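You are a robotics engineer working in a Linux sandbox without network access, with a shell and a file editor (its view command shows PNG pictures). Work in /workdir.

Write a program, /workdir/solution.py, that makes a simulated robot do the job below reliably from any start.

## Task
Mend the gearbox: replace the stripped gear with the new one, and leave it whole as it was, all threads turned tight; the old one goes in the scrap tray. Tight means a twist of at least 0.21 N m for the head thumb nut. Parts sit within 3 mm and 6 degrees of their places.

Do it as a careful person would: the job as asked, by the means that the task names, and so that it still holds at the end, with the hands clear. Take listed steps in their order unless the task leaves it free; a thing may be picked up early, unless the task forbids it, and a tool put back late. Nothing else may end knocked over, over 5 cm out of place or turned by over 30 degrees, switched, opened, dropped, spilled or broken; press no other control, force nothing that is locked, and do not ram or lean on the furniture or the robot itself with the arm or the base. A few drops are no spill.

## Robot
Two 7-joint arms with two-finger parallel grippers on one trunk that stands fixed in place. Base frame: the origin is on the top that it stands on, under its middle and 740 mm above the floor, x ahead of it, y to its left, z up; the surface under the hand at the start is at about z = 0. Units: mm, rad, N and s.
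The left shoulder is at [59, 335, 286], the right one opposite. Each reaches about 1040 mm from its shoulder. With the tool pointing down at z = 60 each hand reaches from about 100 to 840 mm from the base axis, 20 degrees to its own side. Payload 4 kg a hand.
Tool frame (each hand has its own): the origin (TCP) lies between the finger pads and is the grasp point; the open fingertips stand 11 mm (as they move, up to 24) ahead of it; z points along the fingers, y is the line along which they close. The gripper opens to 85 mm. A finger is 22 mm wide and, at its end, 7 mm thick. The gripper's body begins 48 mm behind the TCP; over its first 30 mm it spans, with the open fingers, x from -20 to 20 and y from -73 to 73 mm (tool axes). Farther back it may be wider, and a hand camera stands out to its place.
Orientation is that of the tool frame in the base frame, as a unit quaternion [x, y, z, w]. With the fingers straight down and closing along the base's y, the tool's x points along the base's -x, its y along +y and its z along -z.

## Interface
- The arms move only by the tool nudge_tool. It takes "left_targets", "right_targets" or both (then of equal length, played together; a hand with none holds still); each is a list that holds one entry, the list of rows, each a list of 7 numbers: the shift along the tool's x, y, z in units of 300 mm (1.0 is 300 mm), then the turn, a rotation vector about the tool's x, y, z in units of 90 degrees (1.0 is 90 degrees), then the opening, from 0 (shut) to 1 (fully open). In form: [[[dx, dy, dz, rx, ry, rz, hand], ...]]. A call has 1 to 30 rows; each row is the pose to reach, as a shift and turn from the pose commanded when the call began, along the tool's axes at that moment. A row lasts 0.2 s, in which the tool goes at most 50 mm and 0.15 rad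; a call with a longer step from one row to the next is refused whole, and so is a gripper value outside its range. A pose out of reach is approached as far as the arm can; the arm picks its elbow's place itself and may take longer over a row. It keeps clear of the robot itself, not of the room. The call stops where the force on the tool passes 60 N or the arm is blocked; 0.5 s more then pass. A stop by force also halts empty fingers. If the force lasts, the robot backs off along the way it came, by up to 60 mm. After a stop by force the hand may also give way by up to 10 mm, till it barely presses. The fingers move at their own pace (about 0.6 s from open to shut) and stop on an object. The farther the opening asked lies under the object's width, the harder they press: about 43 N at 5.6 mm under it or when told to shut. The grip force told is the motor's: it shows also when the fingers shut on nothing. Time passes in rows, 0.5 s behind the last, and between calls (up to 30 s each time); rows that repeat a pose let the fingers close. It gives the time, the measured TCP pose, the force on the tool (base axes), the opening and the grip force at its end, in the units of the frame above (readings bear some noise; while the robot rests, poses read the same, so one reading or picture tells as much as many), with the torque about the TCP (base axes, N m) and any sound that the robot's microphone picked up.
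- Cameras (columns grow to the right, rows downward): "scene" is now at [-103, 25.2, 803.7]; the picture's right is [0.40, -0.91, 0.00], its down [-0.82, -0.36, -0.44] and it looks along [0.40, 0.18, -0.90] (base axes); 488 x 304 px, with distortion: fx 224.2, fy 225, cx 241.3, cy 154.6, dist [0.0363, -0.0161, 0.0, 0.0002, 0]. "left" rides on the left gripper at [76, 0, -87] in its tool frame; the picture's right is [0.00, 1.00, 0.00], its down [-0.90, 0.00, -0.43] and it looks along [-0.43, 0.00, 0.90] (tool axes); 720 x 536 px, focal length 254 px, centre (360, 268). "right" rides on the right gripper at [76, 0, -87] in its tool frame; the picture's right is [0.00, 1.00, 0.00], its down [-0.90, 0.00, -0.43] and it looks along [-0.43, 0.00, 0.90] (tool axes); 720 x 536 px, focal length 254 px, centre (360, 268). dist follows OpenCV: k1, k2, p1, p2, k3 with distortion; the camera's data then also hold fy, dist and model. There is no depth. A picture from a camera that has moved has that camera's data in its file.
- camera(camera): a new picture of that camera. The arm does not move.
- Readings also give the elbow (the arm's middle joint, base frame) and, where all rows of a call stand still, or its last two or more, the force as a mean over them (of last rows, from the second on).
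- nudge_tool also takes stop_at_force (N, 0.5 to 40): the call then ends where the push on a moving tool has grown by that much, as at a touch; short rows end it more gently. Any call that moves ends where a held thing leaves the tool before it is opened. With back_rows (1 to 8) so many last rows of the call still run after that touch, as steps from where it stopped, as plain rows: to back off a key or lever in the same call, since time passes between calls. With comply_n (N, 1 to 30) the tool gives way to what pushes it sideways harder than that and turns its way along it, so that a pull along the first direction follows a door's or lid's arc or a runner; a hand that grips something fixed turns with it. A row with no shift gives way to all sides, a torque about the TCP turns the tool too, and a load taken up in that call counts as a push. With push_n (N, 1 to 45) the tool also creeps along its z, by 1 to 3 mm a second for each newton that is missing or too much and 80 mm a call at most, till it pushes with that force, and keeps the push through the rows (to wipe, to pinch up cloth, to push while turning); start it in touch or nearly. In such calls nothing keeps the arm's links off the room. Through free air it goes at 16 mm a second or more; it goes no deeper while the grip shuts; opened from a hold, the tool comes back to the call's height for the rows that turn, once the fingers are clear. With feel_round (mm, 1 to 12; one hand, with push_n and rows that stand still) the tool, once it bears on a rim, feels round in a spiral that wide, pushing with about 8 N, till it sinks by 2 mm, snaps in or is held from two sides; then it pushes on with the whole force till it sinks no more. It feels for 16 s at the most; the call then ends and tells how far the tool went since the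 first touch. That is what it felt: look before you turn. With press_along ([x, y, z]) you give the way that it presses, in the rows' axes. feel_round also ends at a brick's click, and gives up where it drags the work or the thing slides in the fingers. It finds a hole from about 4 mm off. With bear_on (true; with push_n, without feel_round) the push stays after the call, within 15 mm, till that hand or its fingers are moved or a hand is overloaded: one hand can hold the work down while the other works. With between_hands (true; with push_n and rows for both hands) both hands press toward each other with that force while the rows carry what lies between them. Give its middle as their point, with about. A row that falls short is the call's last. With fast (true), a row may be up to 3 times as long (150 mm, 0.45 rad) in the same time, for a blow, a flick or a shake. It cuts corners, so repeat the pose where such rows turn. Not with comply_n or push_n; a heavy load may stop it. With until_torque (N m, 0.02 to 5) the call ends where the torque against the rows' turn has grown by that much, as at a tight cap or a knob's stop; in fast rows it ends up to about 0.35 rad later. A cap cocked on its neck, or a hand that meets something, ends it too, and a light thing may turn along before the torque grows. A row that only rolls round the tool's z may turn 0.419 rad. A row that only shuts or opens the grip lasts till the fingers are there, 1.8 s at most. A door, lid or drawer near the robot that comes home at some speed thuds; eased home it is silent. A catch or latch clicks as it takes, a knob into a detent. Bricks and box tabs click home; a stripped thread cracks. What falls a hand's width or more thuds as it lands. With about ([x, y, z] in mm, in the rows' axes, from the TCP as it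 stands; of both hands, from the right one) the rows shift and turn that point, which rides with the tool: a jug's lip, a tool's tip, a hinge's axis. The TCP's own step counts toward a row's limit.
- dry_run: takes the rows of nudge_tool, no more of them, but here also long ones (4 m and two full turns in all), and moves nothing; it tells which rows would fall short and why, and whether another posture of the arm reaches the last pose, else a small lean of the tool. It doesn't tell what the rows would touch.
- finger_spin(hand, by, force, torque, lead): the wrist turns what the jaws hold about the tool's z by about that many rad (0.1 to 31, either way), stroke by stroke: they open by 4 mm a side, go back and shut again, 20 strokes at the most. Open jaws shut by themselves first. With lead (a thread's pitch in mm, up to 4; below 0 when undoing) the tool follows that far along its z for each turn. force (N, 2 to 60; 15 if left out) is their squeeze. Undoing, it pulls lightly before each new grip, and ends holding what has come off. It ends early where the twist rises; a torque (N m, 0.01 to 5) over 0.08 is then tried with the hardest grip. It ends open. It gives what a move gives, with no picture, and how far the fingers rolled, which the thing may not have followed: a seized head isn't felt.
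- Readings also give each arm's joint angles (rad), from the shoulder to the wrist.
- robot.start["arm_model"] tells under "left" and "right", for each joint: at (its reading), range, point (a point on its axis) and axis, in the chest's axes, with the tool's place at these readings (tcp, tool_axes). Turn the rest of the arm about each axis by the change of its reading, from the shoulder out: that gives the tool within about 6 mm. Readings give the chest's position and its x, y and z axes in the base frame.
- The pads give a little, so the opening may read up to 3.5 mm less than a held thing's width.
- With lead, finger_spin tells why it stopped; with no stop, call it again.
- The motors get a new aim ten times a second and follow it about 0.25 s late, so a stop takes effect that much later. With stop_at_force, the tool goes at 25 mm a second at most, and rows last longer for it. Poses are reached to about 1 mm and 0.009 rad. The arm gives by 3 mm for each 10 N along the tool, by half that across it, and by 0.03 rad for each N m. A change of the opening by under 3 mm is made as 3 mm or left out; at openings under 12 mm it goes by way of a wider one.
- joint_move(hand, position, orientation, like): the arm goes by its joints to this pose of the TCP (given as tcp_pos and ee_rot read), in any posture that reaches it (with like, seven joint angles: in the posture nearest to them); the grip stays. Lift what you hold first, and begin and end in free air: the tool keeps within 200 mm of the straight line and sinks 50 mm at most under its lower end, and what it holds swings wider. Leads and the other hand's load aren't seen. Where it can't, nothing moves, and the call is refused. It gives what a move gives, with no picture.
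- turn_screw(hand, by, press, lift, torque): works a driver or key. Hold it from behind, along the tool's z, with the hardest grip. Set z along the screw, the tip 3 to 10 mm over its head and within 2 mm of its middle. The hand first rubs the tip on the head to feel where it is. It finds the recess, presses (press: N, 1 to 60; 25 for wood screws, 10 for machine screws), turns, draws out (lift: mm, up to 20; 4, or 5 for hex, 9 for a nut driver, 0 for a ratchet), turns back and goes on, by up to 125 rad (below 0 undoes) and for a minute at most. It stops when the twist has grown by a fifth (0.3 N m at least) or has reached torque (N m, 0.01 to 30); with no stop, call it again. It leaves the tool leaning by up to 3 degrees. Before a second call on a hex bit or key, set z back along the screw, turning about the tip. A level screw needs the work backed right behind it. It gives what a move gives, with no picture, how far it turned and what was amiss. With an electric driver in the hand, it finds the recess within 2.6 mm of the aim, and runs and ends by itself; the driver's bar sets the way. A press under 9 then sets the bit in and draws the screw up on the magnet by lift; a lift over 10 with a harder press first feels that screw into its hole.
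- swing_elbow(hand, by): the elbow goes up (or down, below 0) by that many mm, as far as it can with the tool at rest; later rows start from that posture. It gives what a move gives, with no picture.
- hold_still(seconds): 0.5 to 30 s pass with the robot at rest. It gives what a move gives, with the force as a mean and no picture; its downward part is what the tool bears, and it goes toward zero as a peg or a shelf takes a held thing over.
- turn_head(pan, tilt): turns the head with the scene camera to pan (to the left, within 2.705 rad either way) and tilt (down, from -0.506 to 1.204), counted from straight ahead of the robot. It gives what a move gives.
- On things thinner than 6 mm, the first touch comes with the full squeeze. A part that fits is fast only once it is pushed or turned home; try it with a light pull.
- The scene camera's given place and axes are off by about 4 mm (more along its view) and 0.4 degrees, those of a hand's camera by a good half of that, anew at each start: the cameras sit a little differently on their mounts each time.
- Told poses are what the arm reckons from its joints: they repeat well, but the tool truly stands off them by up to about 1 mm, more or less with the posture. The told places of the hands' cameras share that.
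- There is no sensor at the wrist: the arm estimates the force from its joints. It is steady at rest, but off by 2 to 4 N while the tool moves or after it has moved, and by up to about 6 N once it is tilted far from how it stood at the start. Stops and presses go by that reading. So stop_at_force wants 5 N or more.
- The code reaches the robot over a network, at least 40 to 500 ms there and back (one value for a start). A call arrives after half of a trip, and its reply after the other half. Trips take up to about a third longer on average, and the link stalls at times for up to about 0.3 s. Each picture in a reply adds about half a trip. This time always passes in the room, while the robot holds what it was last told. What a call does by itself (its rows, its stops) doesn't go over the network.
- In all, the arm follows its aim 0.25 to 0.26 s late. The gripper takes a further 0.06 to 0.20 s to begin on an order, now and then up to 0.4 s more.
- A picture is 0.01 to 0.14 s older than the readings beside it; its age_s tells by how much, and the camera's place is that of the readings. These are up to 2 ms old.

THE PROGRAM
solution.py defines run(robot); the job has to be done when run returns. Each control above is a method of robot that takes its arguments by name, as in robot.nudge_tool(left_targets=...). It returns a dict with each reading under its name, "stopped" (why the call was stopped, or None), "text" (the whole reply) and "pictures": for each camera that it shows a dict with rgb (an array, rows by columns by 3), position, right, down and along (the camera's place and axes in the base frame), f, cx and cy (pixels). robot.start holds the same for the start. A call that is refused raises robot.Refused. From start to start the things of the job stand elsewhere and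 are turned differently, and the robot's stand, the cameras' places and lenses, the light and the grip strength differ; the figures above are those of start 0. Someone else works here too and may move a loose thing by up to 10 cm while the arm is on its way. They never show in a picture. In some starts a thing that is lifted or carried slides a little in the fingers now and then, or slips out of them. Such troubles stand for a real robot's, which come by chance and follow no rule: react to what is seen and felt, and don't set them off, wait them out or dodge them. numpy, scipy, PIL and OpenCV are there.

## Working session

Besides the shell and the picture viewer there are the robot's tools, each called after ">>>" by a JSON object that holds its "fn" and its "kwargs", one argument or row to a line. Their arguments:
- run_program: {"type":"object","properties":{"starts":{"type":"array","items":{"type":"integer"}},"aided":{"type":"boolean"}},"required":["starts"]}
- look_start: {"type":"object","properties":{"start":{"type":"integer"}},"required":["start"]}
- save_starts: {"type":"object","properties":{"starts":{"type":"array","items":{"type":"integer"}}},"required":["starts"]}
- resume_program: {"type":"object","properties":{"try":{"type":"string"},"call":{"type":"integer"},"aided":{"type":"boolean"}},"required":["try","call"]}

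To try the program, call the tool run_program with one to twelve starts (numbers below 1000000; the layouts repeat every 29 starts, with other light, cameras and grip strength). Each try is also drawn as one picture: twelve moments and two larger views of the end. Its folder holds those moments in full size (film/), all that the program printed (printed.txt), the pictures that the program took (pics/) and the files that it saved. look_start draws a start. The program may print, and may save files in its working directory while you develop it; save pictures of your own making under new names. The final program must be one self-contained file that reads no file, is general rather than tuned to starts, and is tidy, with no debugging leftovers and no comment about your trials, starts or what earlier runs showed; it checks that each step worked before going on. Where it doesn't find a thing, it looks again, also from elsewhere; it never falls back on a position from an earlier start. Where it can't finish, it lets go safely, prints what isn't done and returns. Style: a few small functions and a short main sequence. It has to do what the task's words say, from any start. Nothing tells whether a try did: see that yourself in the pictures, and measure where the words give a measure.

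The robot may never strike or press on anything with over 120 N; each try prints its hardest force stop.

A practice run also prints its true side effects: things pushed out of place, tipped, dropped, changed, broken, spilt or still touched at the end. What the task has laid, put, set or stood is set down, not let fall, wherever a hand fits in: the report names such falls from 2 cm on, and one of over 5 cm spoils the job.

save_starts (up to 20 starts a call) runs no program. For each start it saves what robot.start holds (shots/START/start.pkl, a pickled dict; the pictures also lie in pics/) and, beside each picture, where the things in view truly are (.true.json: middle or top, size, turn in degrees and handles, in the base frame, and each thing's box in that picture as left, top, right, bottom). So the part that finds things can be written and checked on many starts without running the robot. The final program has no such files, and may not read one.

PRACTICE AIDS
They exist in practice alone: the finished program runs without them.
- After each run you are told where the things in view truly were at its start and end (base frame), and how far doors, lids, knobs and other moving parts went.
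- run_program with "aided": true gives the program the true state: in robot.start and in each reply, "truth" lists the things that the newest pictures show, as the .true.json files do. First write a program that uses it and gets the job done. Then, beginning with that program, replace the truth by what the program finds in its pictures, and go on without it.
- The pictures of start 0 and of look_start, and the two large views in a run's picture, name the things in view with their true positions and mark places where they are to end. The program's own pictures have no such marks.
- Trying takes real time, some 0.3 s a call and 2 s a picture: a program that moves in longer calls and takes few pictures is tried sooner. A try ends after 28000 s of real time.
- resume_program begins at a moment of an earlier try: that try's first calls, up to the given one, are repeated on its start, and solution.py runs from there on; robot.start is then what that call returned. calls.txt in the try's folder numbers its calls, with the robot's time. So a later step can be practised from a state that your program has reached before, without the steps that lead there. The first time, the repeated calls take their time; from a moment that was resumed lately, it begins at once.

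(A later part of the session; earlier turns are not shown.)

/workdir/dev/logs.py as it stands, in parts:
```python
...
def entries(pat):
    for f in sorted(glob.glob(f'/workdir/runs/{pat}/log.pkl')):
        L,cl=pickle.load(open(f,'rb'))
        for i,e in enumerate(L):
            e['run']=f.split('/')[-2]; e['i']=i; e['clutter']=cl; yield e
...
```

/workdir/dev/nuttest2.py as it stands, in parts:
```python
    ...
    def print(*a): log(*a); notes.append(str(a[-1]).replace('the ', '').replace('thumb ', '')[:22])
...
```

```bash
cd /workdir; cat dev/show.sh; cat > dev/when.py <<'EOF'
import sys; sys.path.insert(0,'/workdir/dev')
from logs import *
last={}
for e in entries(sys.argv[1]):
    for t in e['truth']:
        if any(n in t['name'] for n in sys.argv[2:]):
            k=(e['run'],t['name']); c=np.array(t.get('centre',t.get('middle',[0,0,0]))); p=last.get(k); last[k]=(e['t'],c,t.get('yaw',0))
            if p and (np.abs(p[1]-c).max()>1.5 or abs(p[2]-t.get('yaw',0))>1.5): print(k,round(p[0]),round(e['t']),p[1],p[2],c,t.get('yaw'))
EOF
python3 dev/when.py '04[23]*' leaflet 'blue tool box' 'scrap tray'; python3 dev/when.py '043_start118' rotor
```

```text
#!/bin/sh
awk -v a=$2 -v b=$3 '$1>=a && $1<=b' /workdir/runs/$1/verbose.txt | grep -v "settle\|TAKE" | sed 's/ F \[.*\] q \[[^]]*\]//; s/  */ /g' | cut -c1-${4:-140}
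('042_start110', 'scrap tray') 8 8 [0 0 0] -53.0 [253. 282.  13.] -53.0
('042_start110', 'scrap tray') 8 16 [253. 282.  13.] -53.0 [0 0 0] -53.0
('042_start110', 'scrap tray') 16 16 [0 0 0] -53.0 [253. 282.  13.] -53.0
('042_start110', 'scrap tray') 16 23 [253. 282.  13.] -53.0 [0 0 0] -53.0
('042_start110', 'scrap tray') 286 286 [0 0 0] -53.0 [253. 282.  13.] -53.0
('042_start110', 'scrap tray') 286 308 [253. 282.  13.] -53.0 [0 0 0] -53.0
('042_start110', 'scrap tray') 316 316 [0 0 0] -53.0 [253. 282.  13.] -53.0
('042_start110', 'scrap tray') 316 337 [253. 282.  13.] -53.0 [0 0 0] -53.0
('042_start110', 'scrap tray') 343 343 [0 0 0] -53.0 [253. 282.  13.] -53.0
('042_start110', 'scrap tray') 343 369 [253. 282.  13.] -53.0 [0 0 0] -53.0
('042_start110', 'scrap tray') 369 369 [0 0 0] -53.0 [253. 282.  13.] -53.0
('042_start110', 'scrap tray') 369 376 [253. 282.  13.] -53.0 [0 0 0] -53.0
('042_start110', 'scrap tray') 376 376 [0 0 0] -53.0 [253. 282.  13.] -53.0
('042_start110', 'scrap tray') 376 403 [253. 282.  13.] -53.0 [0 0 0] -53.0
('042_start110', 'scrap tray') 403 403 [0 0 0] -53.0 [253. 282.  13.] -53.0
('042_start110', 'scrap tray') 403 413 [253. 282.  13.] -53.0 [0 0 0] -53.0
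('042_start110', 'scrap tray') 413 413 [0 0 0] -53.0 [253. 282.  13.] -53.0
('042_start110', 'scrap tray') 413 434 [253. 282.  13.] -53.0 [0 0 0] -53.0
('042_start110', 'scrap tray') 434 434 [0 0 0] -53.0 [253. 282.  13.] -53.0
('042_start110', 'scrap tray') 434 443 [253. 282.  13.] -53.0 [0 0 0] -53.0
('042_start110', 'scrap tray') 443 443 [0 0 0] -53.0 [253. 282.  13.] -53.0
('042_start110', 'scrap tray') 443 443 [253. 282.  13.] -53.0 [0 0 0] -53.0
('042_start110', 'scrap tray') 443 443 [0 0 0] -53.0 [253. 282.  13.] -53.0
('042_start110', 'scrap tray') 443 450 [253. 282.  13.] -53.0 [0 0 0] -53.0
('042_start110', 'scrap tray') 450 450 [0 0 0] -53.0 [253. 282.  13.] -53.0
('042_start110', 'scrap tray') 450 461 [253. 282.  13.] -53.0 [0 0 0] -53.0
('042_start110', 'scrap tray') 474 474 [0 0 0] -53.0 [253. 282.  13.] -53.0
('042_start110', 'scrap tray') 474 484 [253. 282.  13.] -53.0 [0 0 0] -53.0
('042_start110', 'scrap tray') 484 484 [0 0 0] -53.0 [253. 282.  13.] -53.0
('042_start110', 'scrap tray') 484 498 [253. 282.  13.] -53.0 [0 0 0] -53.0
('042_start110', 'scrap tray') 498 498 [0 0 0] -53.0 [253. 282.  13.] -53.0
('042_start110', 'scrap tray') 498 509 [253. 282.  13.] -53.0 [0 0 0] -53.0
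('042_start110', 'scrap tray') 509 509 [0 0 0] -53.0 [253. 282.  13.] -53.0
('042_start110', 'scrap tray') 509 516 [253. 282.  13.] -53.0 [0 0 0] -53.0
('042_start110', 'scrap tray') 516 516 [0 0 0] -53.0 [253. 282.  13.] -53.0
('042_start110', 'scrap tray') 516 526 [253. 282.  13.] -53.0 [0 0 0] -53.0
('042_start110', 'scrap tray') 526 526 [0 0 0] -53.0 [253. 282.  13.] -53.0
('042_start110', 'scrap tray') 526 536 [253. 282.  13.] -53.0 [0 0 0] -53.0
('042_start110', 'scrap tray') 536 536 [0 0 0] -53.0 [253. 282.  13.] -53.0
('042_start110', 'scrap tray') 536 542 [253. 282.  13.] -53.0 [0 0 0] -53.0
('042_start110', 'scrap tray') 562 562 [0 0 0] -53.0 [253. 282.  13.] -53.0
('042_start110', 'scrap tray') 562 569 [253. 282.  13.] -53.0 [0 0 0] -53.0
('042_start110', 'scrap tray') 589 589 [0 0 0] -53.0 [253. 282.  13.] -53.0
('042_start110', 'scrap tray') 589 596 [253. 282.  13.] -53.0 [0 0 0] -53.0
('042_start110', 'scrap tray') 606 606 [0 0 0] -53.0 [253. 282.  13.] -53.0
('042_start110', 'scrap tray') 606 613 [253. 282.  13.] -53.0 [0 0 0] -53.0
('042_start111', 'scrap tray') 9 9 [0 0 0] -102.0 [219. 294.  13.] -102.0
('042_start111', 'scrap tray') 9 16 [219. 294.  13.] -102.0 [0 0 0] -102.0
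('042_start111', 'scrap tray') 16 16 [0 0 0] -102.0 [219. 294.  13.] -102.0
('042_start111', 'scrap tray') 16 23 [219. 294.  13.] -102.0 [0 0 0] -102.0
('042_start111', 'scrap tray') 29 29 [0 0 0] -102.0 [219. 294.  13.] -102.0
('042_start111', 'scrap tray') 29 34 [219. 294.  13.] -102.0 [0 0 0] -102.0
('042_start111', 'scrap tray') 34 34 [0 0 0] -102.0 [219. 294.  13.] -102.0
('042_start111', 'scrap tray') 34 37 [219. 294.  13.] -102.0 [0 0 0] -102.0
('042_start111', 'scrap tray') 37 37 [0 0 0] -102.0 [219. 294.  13.] -102.0
('042_start111', 'scrap tray') 37 41 [219. 294.  13.] -102.0 [0 0 0] -102.0
('042_start111', 'scrap tray') 41 41 [0 0 0] -102.0 [219. 294.  13.] -102.0
('042_start111', 'scrap tray') 41 48 [219. 294.  13.] -102.0 [0 0 0] -102.0
('042_start111', 'scrap tray') 48 48 [0 0 0] -102.0 [219. 294.  13.] -102.0
('042_start111', 'scrap tray') 48 284 [219. 294.  13.] -102.0 [0 0 0] -102.0
('042_start111', 'scrap tray') 290 290 [0 0 0] -102.0 [219. 294.  13.] -102.0
('042_start111', 'scrap tray') 290 309 [219. 294.  13.] -102.0 [0 0 0] -102.0
('042_start111', 'scrap tray') 316 316 [0 0 0] -102.0 [219. 294.  13.] -102.0
('042_start111', 'scrap tray') 316 335 [219. 294.  13.] -102.0 [0 0 0] -102.0
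('042_start111', 'scrap tray') 341 341 [0 0 0] -102.0 [219. 294.  13.] -102.0
('042_start111', 'scrap tray') 341 365 [219. 294.  13.] -102.0 [0 0 0] -102.0
('042_start111', 'scrap tray') 371 371 [0 0 0] -102.0 [219. 294.  13.] -102.0
('042_start111', 'scrap tray') 371 392 [219. 294.  13.] -102.0 [0 0 0] -102.0
('042_start111', 'scrap tray') 392 392 [0 0 0] -102.0 [219. 294.  13.] -102.0
('042_start111', 'scrap tray') 392 400 [219. 294.  13.] -102.0 [0 0 0] -102.0
('042_start111', 'scrap tray') 400 400 [0 0 0] -102.0 [219. 294.  13.] -102.0
('042_start111', 'scrap tray') 400 418 [219. 294.  13.] -102.0 [0 0 0] -102.0
('042_start111', 'scrap tray') 418 418 [0 0 0] -102.0 [219. 294.  13.] -102.0
('042_start111', 'scrap tray') 418 425 [219. 294.  13.] -102.0 [0 0 0] -102.0
('042_start111', 'scrap tray') 425 425 [0 0 0] -102.0 [219. 294.  13.] -102.0
('042_start111', 'scrap tray') 425 425 [219. 294.  13.] -102.0 [0 0 0] -102.0
('042_start111', 'scrap tray') 425 425 [0 0 0] -102.0 [219. 294.  13.] -102.0
('042_start111', 'scrap tray') 425 430 [219. 294.  13.] -102.0 [0 0 0] -102.0
('042_start111', 'scrap tray') 430 430 [0 0 0] -102.0 [219. 294.  13.] -102.0
('042_start111', 'scrap tray') 430 441 [219. 294.  13.] -102.0 [0 0 0] -102.0
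('042_start111', 'scrap tray') 441 441 [0 0 0] -102.0 [219. 294.  13.] -102.0
('042_start111', 'scrap tray') 441 452 [219. 294.  13.] -102.0 [0 0 0] -102.0
('042_start111', 'scrap tray') 452 452 [0 0 0] -102.0 [219. 294.  13.] -102.0
('042_start111', 'scrap tray') 452 459 [219. 294.  13.] -102.0 [0 0 0] -102.0
('042_start111', 'scrap tray') 459 459 [0 0 0] -102.0 [219. 294.  13.] -102.0
('042_start111', 'scrap tray') 459 469 [219. 294.  13.] -102.0 [0 0 0] -102.0
('042_start111', 'scrap tray') 469 469 [0 0 0] -102.0 [219. 294.  13.] -102.0
('042_start111', 'scrap tray') 469 479 [219. 294.  13.] -102.0 [0 0 0] -102.0
('042_start111', 'scrap tray') 479 479 [0 0 0] -102.0 [219. 294.  13.] -102.0
('042_start111', 'scrap tray') 479 486 [219. 294.  13.] -102.0 [0 0 0] -102.0
('042_start111', 'scrap tray') 494 494 [0 0 0] -102.0 [219. 294.  13.] -102.0
('042_start111', 'scrap tray') 494 505 [219. 294.  13.] -102.0 [0 0 0] -102.0
('042_start111', 'scrap tray') 505 505 [0 0 0] -102.0 [219. 294.  13.] -102.0
('042_start111', 'scrap tray') 505 510 [219. 294.  13.] -102.0 [0 0 0] -102.0
('042_start111', 'scrap tray') 519 519 [0 0 0] -102.0 [219. 294.  13.] -102.0
('042_start111', 'scrap tray') 519 527 [219. 294.  13.] -102.0 [0 0 0] -102.0
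('042_start111', 'scrap tray') 527 527 [0 0 0] -102.0 [219. 294.  13.] -102.0
('042_start111', 'scrap tray') 527 532 [219. 294.  13.] -102.0 [0 0 0] -102.0
('042_start111', 'scrap tray') 541 541 [0 0 0] -102.0 [219. 294.  13.] -102.0
('042_start111', 'scrap tray') 541 549 [219. 294.  13.] -102.0 [0 0 0] -102.0
('042_start111', 'scrap tray') 549 549 [0 0 0] -102.0 [219. 294.  13.] -102.0
('042_start111', 'scrap tray') 549 555 [219. 294.  13.] -102.0 [0 0 0] -102.0
('042_start111', 'scrap tray') 555 555 [0 0 0] -102.0 [219. 294.  13.] -102.0
('042_start111', 'scrap tray') 555 564 [219. 294.  13.] -102.0 [0 0 0] -102.0
('042_start111', 'scrap tray') 564 564 [0 0 0] -102.0 [219. 294.  13.] -102.0
('042_start111', 'scrap tray') 564 570 [219. 294.  13.] -102.0 [0 0 0] -102.0
('042_start111', 'scrap tray') 570 570 [0 0 0] -102.0 [219. 294.  13.] -102.0
('042_start111', 'scrap tray') 570 573 [219. 294.  13.] -102.0 [0 0 0] -102.0
('042_start111', 'scrap tray') 573 573 [0 0 0] -102.0 [219. 294.  13.] -102.0
('042_start112', 'scrap tray') 10 10 [0 0 0] -92.0 [288. 347.  13.] -92.0
('042_start112', 'scrap tray') 10 18 [288. 347.  13.] -92.0 [0 0 0] -92.0
('042_start112', 'scrap tray') 319 319 [0 0 0] -92.0 [288. 347.  13.] -92.0
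('042_start112', 'scrap tray') 319 339 [288. 347.  13.] -92.0 [0 0 0] -92.0
('042_start112', 'scrap tray') 378 378 [0 0 0] -92.0 [288. 347.  13.] -92.0
('042_start112', 'scrap tray') 378 404 [288. 347.  13.] -92.0 [0 0 0] -92.0
('042_start112', 'scrap tray') 404 404 [0 0 0] -92.0 [288. 347.  13.] -92.0
('042_start112', 'scrap tray') 404 414 [288. 347.  13.] -92.0 [0 0 0] -92.0
('042_start112', 'scrap tray') 414 414 [0 0 0] -92.0 [288. 347.  13.] -92.0
('042_start112', 'scrap tray') 414 434 [288. 347.  13.] -92.0 [0 0 0] -92.0
('042_start112', 'scrap tray') 434 434 [0 0 0] -92.0 [288. 347.  13.] -92.0
('042_start112', 'scrap tray') 434 442 [288. 347.  13.] -92.0 [0 0 0] -92.0
('042_start112', 'scrap tray') 442 442 [0 0 0] -92.0 [288. 347.  13.] -92.0
('042_start112', 'scrap tray') 442 442 [288. 347.  13.] -92.0 [0 0 0] -92.0
('042_start112', 'scrap tray') 442 442 [0 0 0] -92.0 [288. 347.  13.] -92.0
('042_start112', 'scrap tray') 442 449 [288. 347.  13.] -92.0 [0 0 0] -92.0
('042_start112', 'scrap tray') 449 449 [0 0 0] -92.0 [288. 347.  13.] -92.0
('042_start112', 'scrap tray') 449 460 [288. 347.  13.] -92.0 [0 0 0] -92.0
('042_start112', 'scrap tray') 472 472 [0 0 0] -92.0 [288. 347.  13.] -92.0
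('042_start112', 'scrap tray') 472 481 [288. 347.  13.] -92.0 [0 0 0] -92.0
('042_start112', 'scrap tray') 481 481 [0 0 0] -92.0 [288. 347.  13.] -92.0
('042_start112', 'scrap tray') 481 494 [288. 347.  13.] -92.0 [0 0 0] -92.0
('042_start112', 'scrap tray') 506 506 [0 0 0] -92.0 [288. 347.  13.] -92.0
('042_start112', 'scrap tray') 506 512 [288. 347.  13.] -92.0 [0 0 0] -92.0
('042_start112', 'scrap tray') 558 558 [0 0 0] -92.0 [288. 347.  13.] -92.0
('042_start112', 'scrap tray') 558 564 [288. 347.  13.] -92.0 [0 0 0] -92.0
('042_start113', 'scrap tray') 10 10 [0 0 0] -86.0 [251. 309.  13.] -86.0
('042_start113', 'scrap tray') 10 17 [251. 309.  13.] -86.0 [0 0 0] -86.0
('042_start113', 'scrap tray') 17 17 [0 0 0] -86.0 [251. 309.  13.] -86.0
('042_start113', 'scrap tray') 17 24 [251. 309.  13.] -86.0 [0 0 0] -86.0
('042_start113', 'scrap tray') 372 372 [0 0 0] -86.0 [251. 309.  13.] -86.0
('042_start113', 'scrap tray') 372 378 [251. 309.  13.] -86.0 [0 0 0] -86.0
('042_start113', 'scrap tray') 403 403 [0 0 0] -86.0 [251. 309.  13.] -86.0
('042_start113', 'scrap tray') 403 411 [251. 309.  13.] -86.0 [0 0 0] -86.0
('042_start113', 'scrap tray') 432 432 [0 0 0] -86.0 [251. 309.  13.] -86.0
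('042_start113', 'scrap tray') 432 441 [251. 309.  13.] -86.0 [0 0 0] -86.0
('042_start113', 'scrap tray') 441 441 [0 0 0] -86.0 [251. 309.  13.] -86.0
('042_start113', 'scrap tray') 441 441 [251. 309.  13.] -86.0 [0 0 0] -86.0
('042_start113', 'scrap tray') 441 441 [0 0 0] -86.0 [251. 309.  13.] -86.0
('042_start113', 'scrap tray') 441 448 [251. 309.  13.] -86.0 [0 0 0] -86.0
('042_start113', 'scrap tray') 448 448 [0 0 0] -86.0 [251. 309.  13.] -86.0
('042_start113', 'scrap tray') 448 459 [251. 309.  13.] -86.0 [0 0 0] -86.0
('042_start113', 'scrap tray') 479 479 [0 0 0] -86.0 [251. 309.  13.] -86.0
('042_start113', 'scrap tray') 479 491 [251. 309.  13.] -86.0 [0 0 0] -86.0
('042_start113', 'scrap tray') 509 509 [0 0 0] -86.0 [251. 309.  13.] -86.0
('042_start113', 'scrap tray') 509 519 [251. 309.  13.] -86.0 [0 0 0] -86.0
('042_start114', 'scrap tray') 10 10 [0 0 0] 158.0 [234. 291.  13.] 158.0
('042_start114', 'scrap tray') 10 17 [234. 291.  13.] 158.0 [0 0 0] 158.0
('042_start114', 'scrap tray') 17 17 [0 0 0] 158.0 [234. 291.  13.] 158.0
('042_start114', 'scrap tray') 17 24 [234. 291.  13.] 158.0 [0 0 0] 158.0
('042_start114', 'scrap tray') 30 30 [0 0 0] 158.0 [234. 291.  13.] 158.0
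('042_start114', 'scrap tray') 30 34 [234. 291.  13.] 158.0 [0 0 0] 158.0
('042_start114', 'scrap tray') 34 34 [0 0 0] 158.0 [234. 291.  13.] 158.0
('042_start114', 'scrap tray') 34 38 [234. 291.  13.] 158.0 [0 0 0] 158.0
('042_start114', 'scrap tray') 38 38 [0 0 0] 158.0 [234. 291.  13.] 158.0
('042_start114', 'scrap tray') 38 42 [234. 291.  13.] 158.0 [0 0 0] 158.0
('042_start114', 'scrap tray') 42 42 [0 0 0] 158.0 [234. 291.  13.] 158.0
('042_start114', 'scrap tray') 42 49 [234. 291.  13.] 158.0 [0 0 0] 158.0
('042_start114', 'scrap tray') 49 49 [0 0 0] 158.0 [234. 291.  13.] 158.0
('042_start114', 'scrap tray') 49 286 [234. 291.  13.] 158.0 [0 0 0] 158.0
('042_start114', 'scrap tray') 292 292 [0 0 0] 158.0 [234. 291.  13.] 158.0
('042_start114', 'scrap tray') 292 312 [234. 291.  13.] 158.0 [0 0 0] 158.0
('042_start114', 'scrap tray') 319 319 [0 0 0] 158.0 [234. 291.  13.] 158.0
('042_start114', 'scrap tray') 319 339 [234. 291.  13.] 158.0 [0 0 0] 158.0
('042_start114', 'scrap tray') 345 345 [0 0 0] 158.0 [234. 291.  13.] 158.0
('042_start114', 'scrap tray') 345 369 [234. 291.  13.] 158.0 [0 0 0] 158.0
('042_start114', 'scrap tray') 369 369 [0 0 0] 158.0 [234. 291.  13.] 158.0
('042_start114', 'scrap tray') 369 376 [234. 291.  13.] 158.0 [0 0 0] 158.0
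('042_start114', 'scrap tray') 376 376 [0 0 0] 158.0 [234. 291.  13.] 158.0
('042_start114', 'scrap tray') 376 398 [234. 291.  13.] 158.0 [0 0 0] 158.0
('042_start114', 'scrap tray') 398 398 [0 0 0] 158.0 [234. 291.  13.] 158.0
('042_start114', 'scrap tray') 398 406 [234. 291.  13.] 158.0 [0 0 0] 158.0
('042_start114', 'scrap tray') 406 406 [0 0 0] 158.0 [234. 291.  13.] 158.0
('042_start114', 'scrap tray') 406 425 [234. 291.  13.] 158.0 [0 0 0] 158.0
('042_start114', 'scrap tray') 425 425 [0 0 0] 158.0 [234. 291.  13.] 158.0
('042_start114', 'scrap tray') 425 433 [234. 291.  13.] 158.0 [0 0 0] 158.0
('042_start114', 'scrap tray') 433 433 [0 0 0] 158.0 [234. 291.  13.] 158.0
('042_start114', 'scrap tray') 433 433 [234. 291.  13.] 158.0 [0 0 0] 158.0
('042_start114', 'scrap tray') 433 433 [0 0 0] 158.0 [234. 291.  13.] 158.0
('042_start114', 'scrap tray') 433 439 [234. 291.  13.] 158.0 [0 0 0] 158.0
('042_start114', 'scrap tray') 439 439 [0 0 0] 158.0 [234. 291.  13.] 158.0
('042_start114', 'scrap tray') 439 448 [234. 291.  13.] 158.0 [0 0 0] 158.0
('042_start114', 'scrap tray') 448 448 [0 0 0] 158.0 [234. 291.  13.] 158.0
('042_start114', 'scrap tray') 448 461 [234. 291.  13.] 158.0 [0 0 0] 158.0
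('042_start114', 'scrap tray') 461 461 [0 0 0] 158.0 [234. 291.  13.] 158.0
('042_start114', 'scrap tray') 461 467 [234. 291.  13.] 158.0 [0 0 0] 158.0
< truncated lines 199-588 >
....0 [219. 324.  13.] -64.0
('043_start119', 'scrap tray') 1990 1993 [219. 324.  13.] -64.0 [0 0 0] -64.0
('043_start119', 'scrap tray') 1993 1993 [0 0 0] -64.0 [219. 324.  13.] -64.0
('043_start119', 'scrap tray') 1993 2000 [219. 324.  13.] -64.0 [0 0 0] -64.0
('043_start119', 'scrap tray') 2000 2000 [0 0 0] -64.0 [219. 324.  13.] -64.0
('043_start119', 'scrap tray') 2000 2012 [219. 324.  13.] -64.0 [0 0 0] -64.0
('043_start119', 'scrap tray') 2012 2012 [0 0 0] -64.0 [219. 324.  13.] -64.0
('043_start119', 'scrap tray') 2012 2015 [219. 324.  13.] -64.0 [0 0 0] -64.0
('043_start119', 'scrap tray') 2015 2015 [0 0 0] -64.0 [219. 324.  13.] -64.0
('043_start119', 'scrap tray') 2015 2018 [219. 324.  13.] -64.0 [0 0 0] -64.0
('043_start119', 'scrap tray') 2018 2018 [0 0 0] -64.0 [219. 324.  13.] -64.0
('043_start119', 'scrap tray') 2018 2023 [219. 324.  13.] -64.0 [0 0 0] -64.0
('043_start119', 'scrap tray') 2034 2034 [0 0 0] -64.0 [219. 324.  13.] -64.0
('043_start119', 'scrap tray') 2034 2037 [219. 324.  13.] -64.0 [0 0 0] -64.0
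('043_start119', 'scrap tray') 2037 2037 [0 0 0] -64.0 [219. 324.  13.] -64.0
('043_start119', 'scrap tray') 2037 2040 [219. 324.  13.] -64.0 [0 0 0] -64.0
('043_start119', 'scrap tray') 2059 2059 [0 0 0] -64.0 [219. 324.  13.] -64.0
('043_start119', 'scrap tray') 2059 2075 [219. 324.  13.] -64.0 [0 0 0] -64.0
('043_start119', 'scrap tray') 2090 2090 [0 0 0] -64.0 [219. 324.  13.] -64.0
('043_start119', 'scrap tray') 2090 2101 [219. 324.  13.] -64.0 [0 0 0] -64.0
('043_start119', 'scrap tray') 2101 2101 [0 0 0] -64.0 [219. 324.  13.] -64.0
('043_start119', 'scrap tray') 2101 2104 [219. 324.  13.] -64.0 [0 0 0] -64.0
('043_start119', 'scrap tray') 2104 2104 [0 0 0] -64.0 [219. 324.  13.] -64.0
('043_start119', 'scrap tray') 2104 2108 [219. 324.  13.] -64.0 [0 0 0] -64.0
('043_start119', 'scrap tray') 2146 2146 [0 0 0] -64.0 [219. 324.  13.] -64.0
('043_start119', 'scrap tray') 2146 2151 [219. 324.  13.] -64.0 [0 0 0] -64.0
('043_start119', 'scrap tray') 2151 2151 [0 0 0] -64.0 [219. 324.  13.] -64.0
('043_start119', 'scrap tray') 2151 2155 [219. 324.  13.] -64.0 [0 0 0] -64.0
('043_start119', 'scrap tray') 2155 2155 [0 0 0] -64.0 [219. 324.  13.] -64.0
('043_start119', 'scrap tray') 2155 2158 [219. 324.  13.] -64.0 [0 0 0] -64.0
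('043_start119', 'scrap tray') 2166 2166 [0 0 0] -64.0 [219. 324.  13.] -64.0
('043_start119', 'scrap tray') 2166 2177 [219. 324.  13.] -64.0 [0 0 0] -64.0
('043_start119', 'scrap tray') 2177 2177 [0 0 0] -64.0 [219. 324.  13.] -64.0
('043_start119', 'scrap tray') 2177 2180 [219. 324.  13.] -64.0 [0 0 0] -64.0
('043_start119', 'scrap tray') 2180 2180 [0 0 0] -64.0 [219. 324.  13.] -64.0
('043_start119', 'scrap tray') 2180 2184 [219. 324.  13.] -64.0 [0 0 0] -64.0
('043_start119', 'leaflet') 2184 2200 [557. -42. 133.] -81.0 [560. -39. 133.] -82.0
('043_start119', 'scrap tray') 2200 2200 [0 0 0] -64.0 [219. 324.  13.] -64.0
('043_start120', 'scrap tray') 11 11 [0 0 0] -87.0 [315. 352.  13.] -87.0
('043_start120', 'scrap tray') 11 18 [315. 352.  13.] -87.0 [0 0 0] -87.0
('043_start120', 'scrap tray') 307 307 [0 0 0] -87.0 [315. 352.  13.] -87.0
('043_start120', 'scrap tray') 307 310 [315. 352.  13.] -87.0 [0 0 0] -87.0
('043_start120', 'scrap tray') 310 310 [0 0 0] -87.0 [315. 352.  13.] -87.0
('043_start120', 'scrap tray') 310 314 [315. 352.  13.] -87.0 [0 0 0] -87.0
('043_start120', 'scrap tray') 320 320 [0 0 0] -87.0 [315. 352.  13.] -87.0
('043_start120', 'scrap tray') 320 329 [315. 352.  13.] -87.0 [0 0 0] -87.0
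('043_start120', 'scrap tray') 557 557 [0 0 0] -87.0 [315. 352.  13.] -87.0
('043_start120', 'scrap tray') 557 560 [315. 352.  13.] -87.0 [0 0 0] -87.0
('043_start120', 'scrap tray') 581 581 [0 0 0] -87.0 [315. 352.  13.] -87.0
('043_start120', 'scrap tray') 581 584 [315. 352.  13.] -87.0 [0 0 0] -87.0
('043_start120', 'scrap tray') 584 584 [0 0 0] -87.0 [315. 352.  13.] -87.0
('043_start120', 'scrap tray') 584 588 [315. 352.  13.] -87.0 [0 0 0] -87.0
('043_start121', 'scrap tray') 12 12 [0 0 0] -95.0 [241. 279.  13.] -95.0
('043_start121', 'scrap tray') 12 20 [241. 279.  13.] -95.0 [0 0 0] -95.0
('043_start121', 'scrap tray') 20 20 [0 0 0] -95.0 [241. 279.  13.] -95.0
('043_start121', 'scrap tray') 20 26 [241. 279.  13.] -95.0 [0 0 0] -95.0
('043_start121', 'scrap tray') 33 33 [0 0 0] -95.0 [241. 279.  13.] -95.0
('043_start121', 'scrap tray') 33 37 [241. 279.  13.] -95.0 [0 0 0] -95.0
('043_start121', 'scrap tray') 37 37 [0 0 0] -95.0 [241. 279.  13.] -95.0
('043_start121', 'scrap tray') 37 41 [241. 279.  13.] -95.0 [0 0 0] -95.0
('043_start121', 'scrap tray') 41 41 [0 0 0] -95.0 [241. 279.  13.] -95.0
('043_start121', 'scrap tray') 41 45 [241. 279.  13.] -95.0 [0 0 0] -95.0
('043_start121', 'scrap tray') 45 45 [0 0 0] -95.0 [241. 279.  13.] -95.0
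('043_start121', 'scrap tray') 45 53 [241. 279.  13.] -95.0 [0 0 0] -95.0
('043_start121', 'scrap tray') 53 53 [0 0 0] -95.0 [241. 279.  13.] -95.0
('043_start121', 'scrap tray') 53 294 [241. 279.  13.] -95.0 [0 0 0] -95.0
('043_start121', 'scrap tray') 294 294 [0 0 0] -95.0 [241. 279.  13.] -95.0
('043_start121', 'scrap tray') 294 301 [241. 279.  13.] -95.0 [0 0 0] -95.0
('043_start121', 'scrap tray') 301 301 [0 0 0] -95.0 [241. 279.  13.] -95.0
('043_start121', 'scrap tray') 301 305 [241. 279.  13.] -95.0 [0 0 0] -95.0
('043_start121', 'scrap tray') 305 305 [0 0 0] -95.0 [241. 279.  13.] -95.0
('043_start121', 'scrap tray') 305 309 [241. 279.  13.] -95.0 [0 0 0] -95.0
('043_start121', 'scrap tray') 316 316 [0 0 0] -95.0 [241. 279.  13.] -95.0
('043_start121', 'scrap tray') 316 334 [241. 279.  13.] -95.0 [0 0 0] -95.0
('043_start121', 'scrap tray') 334 334 [0 0 0] -95.0 [241. 279.  13.] -95.0
('043_start121', 'scrap tray') 334 342 [241. 279.  13.] -95.0 [0 0 0] -95.0
('043_start121', 'scrap tray') 342 342 [0 0 0] -95.0 [241. 279.  13.] -95.0
('043_start121', 'scrap tray') 342 346 [241. 279.  13.] -95.0 [0 0 0] -95.0
('043_start121', 'scrap tray') 346 346 [0 0 0] -95.0 [241. 279.  13.] -95.0
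('043_start121', 'scrap tray') 346 350 [241. 279.  13.] -95.0 [0 0 0] -95.0
('043_start121', 'scrap tray') 356 356 [0 0 0] -95.0 [241. 279.  13.] -95.0
('043_start121', 'scrap tray') 356 376 [241. 279.  13.] -95.0 [0 0 0] -95.0
('043_start121', 'scrap tray') 376 376 [0 0 0] -95.0 [241. 279.  13.] -95.0
('043_start121', 'scrap tray') 376 383 [241. 279.  13.] -95.0 [0 0 0] -95.0
('043_start121', 'scrap tray') 383 383 [0 0 0] -95.0 [241. 279.  13.] -95.0
('043_start121', 'scrap tray') 383 387 [241. 279.  13.] -95.0 [0 0 0] -95.0
('043_start121', 'scrap tray') 387 387 [0 0 0] -95.0 [241. 279.  13.] -95.0
('043_start121', 'scrap tray') 387 391 [241. 279.  13.] -95.0 [0 0 0] -95.0
('043_start121', 'scrap tray') 397 397 [0 0 0] -95.0 [241. 279.  13.] -95.0
('043_start121', 'scrap tray') 397 417 [241. 279.  13.] -95.0 [0 0 0] -95.0
('043_start121', 'scrap tray') 417 417 [0 0 0] -95.0 [241. 279.  13.] -95.0
('043_start121', 'scrap tray') 417 424 [241. 279.  13.] -95.0 [0 0 0] -95.0
('043_start121', 'scrap tray') 424 424 [0 0 0] -95.0 [241. 279.  13.] -95.0
('043_start121', 'scrap tray') 424 428 [241. 279.  13.] -95.0 [0 0 0] -95.0
('043_start121', 'scrap tray') 428 428 [0 0 0] -95.0 [241. 279.  13.] -95.0
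('043_start121', 'scrap tray') 428 431 [241. 279.  13.] -95.0 [0 0 0] -95.0
('043_start121', 'scrap tray') 438 438 [0 0 0] -95.0 [241. 279.  13.] -95.0
('043_start121', 'scrap tray') 438 458 [241. 279.  13.] -95.0 [0 0 0] -95.0
('043_start121', 'scrap tray') 458 458 [0 0 0] -95.0 [241. 279.  13.] -95.0
('043_start121', 'scrap tray') 458 465 [241. 279.  13.] -95.0 [0 0 0] -95.0
('043_start121', 'scrap tray') 465 465 [0 0 0] -95.0 [241. 279.  13.] -95.0
('043_start121', 'scrap tray') 465 469 [241. 279.  13.] -95.0 [0 0 0] -95.0
('043_start121', 'scrap tray') 469 469 [0 0 0] -95.0 [241. 279.  13.] -95.0
('043_start121', 'scrap tray') 469 473 [241. 279.  13.] -95.0 [0 0 0] -95.0
('043_start121', 'scrap tray') 479 479 [0 0 0] -95.0 [241. 279.  13.] -95.0
('043_start121', 'scrap tray') 479 498 [241. 279.  13.] -95.0 [0 0 0] -95.0
('043_start121', 'scrap tray') 498 498 [0 0 0] -95.0 [241. 279.  13.] -95.0
('043_start121', 'scrap tray') 498 506 [241. 279.  13.] -95.0 [0 0 0] -95.0
('043_start121', 'scrap tray') 506 506 [0 0 0] -95.0 [241. 279.  13.] -95.0
('043_start121', 'scrap tray') 506 510 [241. 279.  13.] -95.0 [0 0 0] -95.0
('043_start121', 'scrap tray') 510 510 [0 0 0] -95.0 [241. 279.  13.] -95.0
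('043_start121', 'scrap tray') 510 514 [241. 279.  13.] -95.0 [0 0 0] -95.0
('043_start121', 'scrap tray') 520 520 [0 0 0] -95.0 [241. 279.  13.] -95.0
('043_start122', 'scrap tray') 7 7 [0 0 0] -73.0 [288. 285.  13.] -73.0
('043_start122', 'scrap tray') 7 15 [288. 285.  13.] -73.0 [0 0 0] -73.0
('043_start122', 'scrap tray') 15 15 [0 0 0] -73.0 [288. 285.  13.] -73.0
('043_start122', 'scrap tray') 15 22 [288. 285.  13.] -73.0 [0 0 0] -73.0
('043_start122', 'scrap tray') 298 298 [0 0 0] -73.0 [288. 285.  13.] -73.0
('043_start122', 'scrap tray') 298 302 [288. 285.  13.] -73.0 [0 0 0] -73.0
('043_start122', 'scrap tray') 302 302 [0 0 0] -73.0 [288. 285.  13.] -73.0
('043_start122', 'scrap tray') 302 306 [288. 285.  13.] -73.0 [0 0 0] -73.0
('043_start122', 'scrap tray') 306 306 [0 0 0] -73.0 [288. 285.  13.] -73.0
('043_start122', 'scrap tray') 306 313 [288. 285.  13.] -73.0 [0 0 0] -73.0
('043_start122', 'scrap tray') 313 313 [0 0 0] -73.0 [288. 285.  13.] -73.0
('043_start122', 'scrap tray') 313 325 [288. 285.  13.] -73.0 [0 0 0] -73.0
('043_start122', 'scrap tray') 372 372 [0 0 0] -73.0 [288. 285.  13.] -73.0
('043_start122', 'scrap tray') 372 376 [288. 285.  13.] -73.0 [0 0 0] -73.0
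('043_start122', 'scrap tray') 416 416 [0 0 0] -73.0 [288. 285.  13.] -73.0
('043_start122', 'scrap tray') 416 429 [288. 285.  13.] -73.0 [0 0 0] -73.0
('043_start122', 'scrap tray') 429 429 [0 0 0] -73.0 [288. 285.  13.] -73.0
('043_start122', 'scrap tray') 429 432 [288. 285.  13.] -73.0 [0 0 0] -73.0
('043_start122', 'scrap tray') 432 432 [0 0 0] -73.0 [288. 285.  13.] -73.0
('043_start122', 'scrap tray') 432 436 [288. 285.  13.] -73.0 [0 0 0] -73.0
('043_start122', 'scrap tray') 443 443 [0 0 0] -73.0 [288. 285.  13.] -73.0
('043_start122', 'scrap tray') 443 473 [288. 285.  13.] -73.0 [0 0 0] -73.0
('043_start122', 'scrap tray') 788 788 [0 0 0] -73.0 [288. 285.  13.] -73.0
('043_start122', 'scrap tray') 788 802 [288. 285.  13.] -73.0 [0 0 0] -73.0
('043_start122', 'scrap tray') 802 802 [0 0 0] -73.0 [288. 285.  13.] -73.0
('043_start122', 'scrap tray') 802 806 [288. 285.  13.] -73.0 [0 0 0] -73.0
('043_start122', 'scrap tray') 806 806 [0 0 0] -73.0 [288. 285.  13.] -73.0
('043_start122', 'scrap tray') 806 810 [288. 285.  13.] -73.0 [0 0 0] -73.0
('043_start122', 'scrap tray') 817 817 [0 0 0] -73.0 [288. 285.  13.] -73.0
('043_start122', 'scrap tray') 817 848 [288. 285.  13.] -73.0 [0 0 0] -73.0
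('043_start123', 'scrap tray') 7 7 [0 0 0] -95.0 [248. 261.  13.] -95.0
('043_start123', 'scrap tray') 7 15 [248. 261.  13.] -95.0 [0 0 0] -95.0
('043_start123', 'scrap tray') 15 15 [0 0 0] -95.0 [248. 261.  13.] -95.0
('043_start123', 'scrap tray') 15 21 [248. 261.  13.] -95.0 [0 0 0] -95.0
('043_start123', 'scrap tray') 28 28 [0 0 0] -95.0 [248. 261.  13.] -95.0
('043_start123', 'scrap tray') 28 32 [248. 261.  13.] -95.0 [0 0 0] -95.0
('043_start123', 'scrap tray') 32 32 [0 0 0] -95.0 [248. 261.  13.] -95.0
('043_start123', 'scrap tray') 32 36 [248. 261.  13.] -95.0 [0 0 0] -95.0
('043_start123', 'scrap tray') 36 36 [0 0 0] -95.0 [248. 261.  13.] -95.0
('043_start123', 'scrap tray') 36 40 [248. 261.  13.] -95.0 [0 0 0] -95.0
('043_start123', 'scrap tray') 40 40 [0 0 0] -95.0 [248. 261.  13.] -95.0
('043_start123', 'scrap tray') 40 48 [248. 261.  13.] -95.0 [0 0 0] -95.0
('043_start123', 'scrap tray') 48 48 [0 0 0] -95.0 [248. 261.  13.] -95.0
('043_start123', 'scrap tray') 48 297 [248. 261.  13.] -95.0 [0 0 0] -95.0
('043_start123', 'scrap tray') 297 297 [0 0 0] -95.0 [248. 261.  13.] -95.0
('043_start123', 'scrap tray') 297 304 [248. 261.  13.] -95.0 [0 0 0] -95.0
('043_start123', 'scrap tray') 304 304 [0 0 0] -95.0 [248. 261.  13.] -95.0
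('043_start123', 'scrap tray') 304 308 [248. 261.  13.] -95.0 [0 0 0] -95.0
('043_start123', 'scrap tray') 308 308 [0 0 0] -95.0 [248. 261.  13.] -95.0
('043_start123', 'scrap tray') 308 311 [248. 261.  13.] -95.0 [0 0 0] -95.0
('043_start123', 'scrap tray') 311 311 [0 0 0] -95.0 [248. 261.  13.] -95.0
('043_start123', 'scrap tray') 311 318 [248. 261.  13.] -95.0 [0 0 0] -95.0
('043_start123', 'scrap tray') 318 318 [0 0 0] -95.0 [248. 261.  13.] -95.0
('043_start123', 'scrap tray') 318 329 [248. 261.  13.] -95.0 [0 0 0] -95.0
('043_start123', 'scrap tray') 329 329 [0 0 0] -95.0 [248. 261.  13.] -95.0
('043_start123', 'scrap tray') 329 335 [248. 261.  13.] -95.0 [0 0 0] -95.0
('043_start123', 'scrap tray') 335 335 [0 0 0] -95.0 [248. 261.  13.] -95.0
('043_start123', 'scrap tray') 335 338 [248. 261.  13.] -95.0 [0 0 0] -95.0
('043_start123', 'scrap tray') 338 338 [0 0 0] -95.0 [248. 261.  13.] -95.0
('043_start123', 'scrap tray') 338 368 [248. 261.  13.] -95.0 [0 0 0] -95.0
('043_start123', 'scrap tray') 368 368 [0 0 0] -95.0 [248. 261.  13.] -95.0
('043_start123', 'scrap tray') 368 374 [248. 261.  13.] -95.0 [0 0 0] -95.0
('043_start123', 'scrap tray') 378 378 [0 0 0] -95.0 [248. 261.  13.] -95.0
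('043_start123', 'scrap tray') 378 382 [248. 261.  13.] -95.0 [0 0 0] -95.0
('043_start123', 'scrap tray') 408 408 [0 0 0] -95.0 [248. 261.  13.] -95.0
('043_start123', 'scrap tray') 408 411 [248. 261.  13.] -95.0 [0 0 0] -95.0
('043_start123', 'scrap tray') 427 427 [0 0 0] -95.0 [248. 261.  13.] -95.0
('043_start123', 'scrap tray') 427 430 [248. 261.  13.] -95.0 [0 0 0] -95.0
('043_start123', 'scrap tray') 473 473 [0 0 0] -95.0 [248. 261.  13.] -95.0
('043_start123', 'scrap tray') 473 476 [248. 261.  13.] -95.0 [0 0 0] -95.0
('043_start123', 'scrap tray') 520 520 [0 0 0] -95.0 [248. 261.  13.] -95.0
('043_start123', 'scrap tray') 520 523 [248. 261.  13.] -95.0 [0 0 0] -95.0
('043_start123', 'scrap tray') 523 523 [0 0 0] -95.0 [248. 261.  13.] -95.0
('043_start123', 'scrap tray') 523 526 [248. 261.  13.] -95.0 [0 0 0] -95.0
('043_start123', 'scrap tray') 542 542 [0 0 0] -95.0 [248. 261.  13.] -95.0
('043_start123', 'scrap tray') 542 548 [248. 261.  13.] -95.0 [0 0 0] -95.0
('043_start123', 'scrap tray') 548 548 [0 0 0] -95.0 [248. 261.  13.] -95.0
('043_start123', 'scrap tray') 548 551 [248. 261.  13.] -95.0 [0 0 0] -95.0
('043_start123', 'scrap tray') 551 551 [0 0 0] -95.0 [248. 261.  13.] -95.0
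('043_start123', 'scrap tray') 551 596 [248. 261.  13.] -95.0 [0 0 0] -95.0
('043_start123', 'scrap tray') 630 630 [0 0 0] -95.0 [248. 261.  13.] -95.0
('043_start123', 'scrap tray') 630 636 [248. 261.  13.] -95.0 [0 0 0] -95.0
('043_start123', 'scrap tray') 636 636 [0 0 0] -95.0 [248. 261.  13.] -95.0
('043_start118', 'rotor head') 326 352 [315. -90. 115.] -90.0 [315. -89. 115.] -88.0
```

```bash
cd /workdir && python3 dev/when.py '04[23]*' leaflet | head -30
```

```text
('043_start118', 'leaflet') 361 364 [516.  22. 133.] -77.0 [532.  16. 133.] -75.0
('043_start119', 'leaflet') 44 287 [512. -36. 133.] -84.0 [515. -37. 133.] -83.0
('043_start119', 'leaflet') 327 337 [515. -37. 133.] -83.0 [517. -36. 133.] -83.0
('043_start119', 'leaflet') 504 519 [517. -36. 133.] -83.0 [535. -34. 133.] -87.0
('043_start119', 'leaflet') 1076 1080 [535. -34. 133.] -87.0 [555. -42. 133.] -82.0
('043_start119', 'leaflet') 1710 1714 [555. -42. 133.] -82.0 [557. -42. 133.] -81.0
('043_start119', 'leaflet') 2184 2200 [557. -42. 133.] -81.0 [560. -39. 133.] -82.0
```

```bash
cd /workdir && cat dev/when.py dev/show.sh dev/harness.py && wc -l src/*
```

```text
import sys; sys.path.insert(0,'/workdir/dev')
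from logs import *
last={}
for e in entries(sys.argv[1]):
    for t in e['truth']:
        if any(n in t['name'] for n in sys.argv[2:]):
            k=(e['run'],t['name']); c=np.array(t.get('centre',t.get('middle',[0,0,0]))); p=last.get(k); last[k]=(e['t'],c,t.get('yaw',0))
            if p and (np.abs(p[1]-c).max()>1.5 or abs(p[2]-t.get('yaw',0))>1.5): print(k,round(p[0]),round(e['t']),p[1],p[2],c,t.get('yaw'))
#!/bin/sh
awk -v a=$2 -v b=$3 '$1>=a && $1<=b' /workdir/runs/$1/verbose.txt | grep -v "settle\|TAKE" | sed 's/ F \[.*\] q \[[^]]*\]//; s/  */ /g' | cut -c1-${4:-140}

# ---- dev harness
import pickle, builtins, traceback, time, sys
_f = open('verbose.txt', 'w'); _LOG = []; _S = dict(t=0, truth=[], bench=None)
def log(*a):
    _f.write(f"{_S['t']:6.1f} " + ' '.join(str(x) for x in a) + '\n'); _f.flush()
def print(*a):
    log(*a)
    if a[0] == 'Not done:' and _S.setdefault('nd', a) != a: return
    builtins.print(f"{_S['t']:.0f}", ' '.join(str(x) for x in a)[:150])
np.set_printoptions(precision=1, suppress=True, linewidth=200)
_H = {'new gear': 23, 'stripped gear': 23, 'bearing block': 12, 'swash plate': 18, 'rotor head': 30, 'shaft collar': 14, 'thumb nut': 13, 'scrap tray': 26}
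def _true(thing):
    for t in _S['truth']:
        if t['name'].endswith(thing.name) and 'centre' in t:
            mid = (thing.pose @ shift(0, -5 * (thing.name == 'swash plate'), _H[thing.name] / 2))[:3, 3]
            return f"true {t['centre']} {t['yaw']} tilt {t['tilt']} ERR {mid - t['centre']} {wrap(yaw_of(thing.pose) - t['yaw'], thing.period or 1e-9):.1f}"
    return 'no truth'
def _p(pose): return f"{pose[:3, 3]} y{yaw_of(pose):.1f} t{tilt_of(pose):.0f}"
_read = Hand.read
def read(self, reply):
    _S['t'] = reply['clock']
    extra = [l[:110] for l in reply['text'].split('\n') if not l.startswith(('left_', 'right_', 'chest', 'head pan', 'clock', 'stops so far', 'left joints', 'right joints'))]
    r = _read(self, reply)
    if not reply.get('pictures'): log('      .', self.side[0], self.measured[:3, 3], f'h{heading_of(self.measured):.0f} p{180 - tilt_of(self.measured):.0f} w{self.width}', 'F', reply[self.side + '_wrist_force'], 'q', np.array(self.joints), extra or '')
    return r
Hand.read = read
_look = Hand.look
def look(self):
    m = self.measured; v = _look(self); h = self; self = _S['bench']; log('    settle', change(m, h.measured), 'err', change(h.pose, h.measured))
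    st = {t.name: (t.pose.copy() if t.pose is not None else None, t.lost) for t in (self.gearbox, self.tray, self.new, *self.built)}
    _LOG.append(dict(t=_S['t'], pic=_S['pic'], truth=_S['truth'], tool=h.measured.copy(), width=h.width, mount=h.mount, state=st, held=h.held and h.held.name, by='/'.join(f.name for f in traceback.extract_stack()[-6:-1] if f.name in ('see', 'study', 'search', 'survey', 'calibrate', 'slide_on'))))
    return v
Hand.look = look
_View = View.__init__
def _vinit(self, picture, *a):
    p = dict(picture); p['rgb'] = cv2.imencode('.png', np.asarray(p['rgb']))[1]; _S['pic'] = p; _View(self, picture, *a)
View.__init__ = _vinit
_track = track
def track(view, shape, pose, period, *a, **k):
    s, p = _track(view, shape, pose, period, *a, **k); log(f'    track #{len(_LOG) - 1} {s:.2f}', _p(p))
    h = _S['bench'].hand.held
    if h and shape is h.shape: q, h.pose = h.pose, p; log('    held', change(q, p), _true(h)); h.pose = q
    return s, p
_see = Bench.see
def see(self, thing, *a):
    r = _see(self, thing, *a); log('   see', thing.name, r, _p(thing.pose), _true(thing)); return r
Bench.see = see
_study = Bench.study
def study(self, part, place):
    n = len(_LOG); t = time.time(); s, p = _study(self, part, place); q, part.pose = part.pose, p
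    log(f'   study #{n} {s:.2f}', part.name, np.array(place), _p(p), _true(part), f'{time.time() - t:.0f}s'); part.pose = q
    for e in _LOG[n:]: e['study'] = n, part.name, place
    return s, p
Bench.study = study
_grasp = Bench.grasp
def grasp(self, part, grips):
    r = _grasp(self, part, grips); log('   grip', part.grips.index(self.grip), f'lean {180 - tilt_of(part.pose @ r):.0f}'); return r
Bench.grasp = grasp
def _wrap(name):
    f = getattr(Bench, name)
    def g(self, *a, **k):
        _S['bench'] = self; log(name.upper(), *(x.name for x in a if isinstance(x, Thing))); r = f(self, *a, **k)
        if name == 'lower': log('   lower ->', round(r, 1))
        if name == 'survey': log('   box', _p(self.gearbox.pose), 'mount', change(np.eye(4), self.hand.mount))
        return r
    g.__name__ = name; setattr(Bench, name, g)
for _n in ('survey', 'unscrew', 'lay_aside', 'scrap', 'fit', 'screw_on', 'let_go', 'search', 'take', 'slide_on', 'lower'): _wrap(_n)
_run = run
class _Robot:
    def __init__(self, robot): self._r = robot
    def __getattr__(self, n): return getattr(self._r, n)
    def camera(self, **k):
        r = self._r.camera(**k); _S['truth'] = r.get('truth', []); return r
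def run(robot):
    t0 = time.time(); robot = _Robot(robot)
    try: _run(robot)
    except Exception: builtins.print(traceback.format_exc()[-700:]); log(traceback.format_exc())
    log('wall', time.time() - t0)
    pickle.dump((_LOG, _S['bench'].clutter), open('log.pkl', 'wb'))
   89 src/a_head.py
  188 src/b_models.py
   48 src/c2_map.py
  233 src/c_vision.py
  186 src/d_hand.py
  461 src/e_bench.py
 1205 total
```

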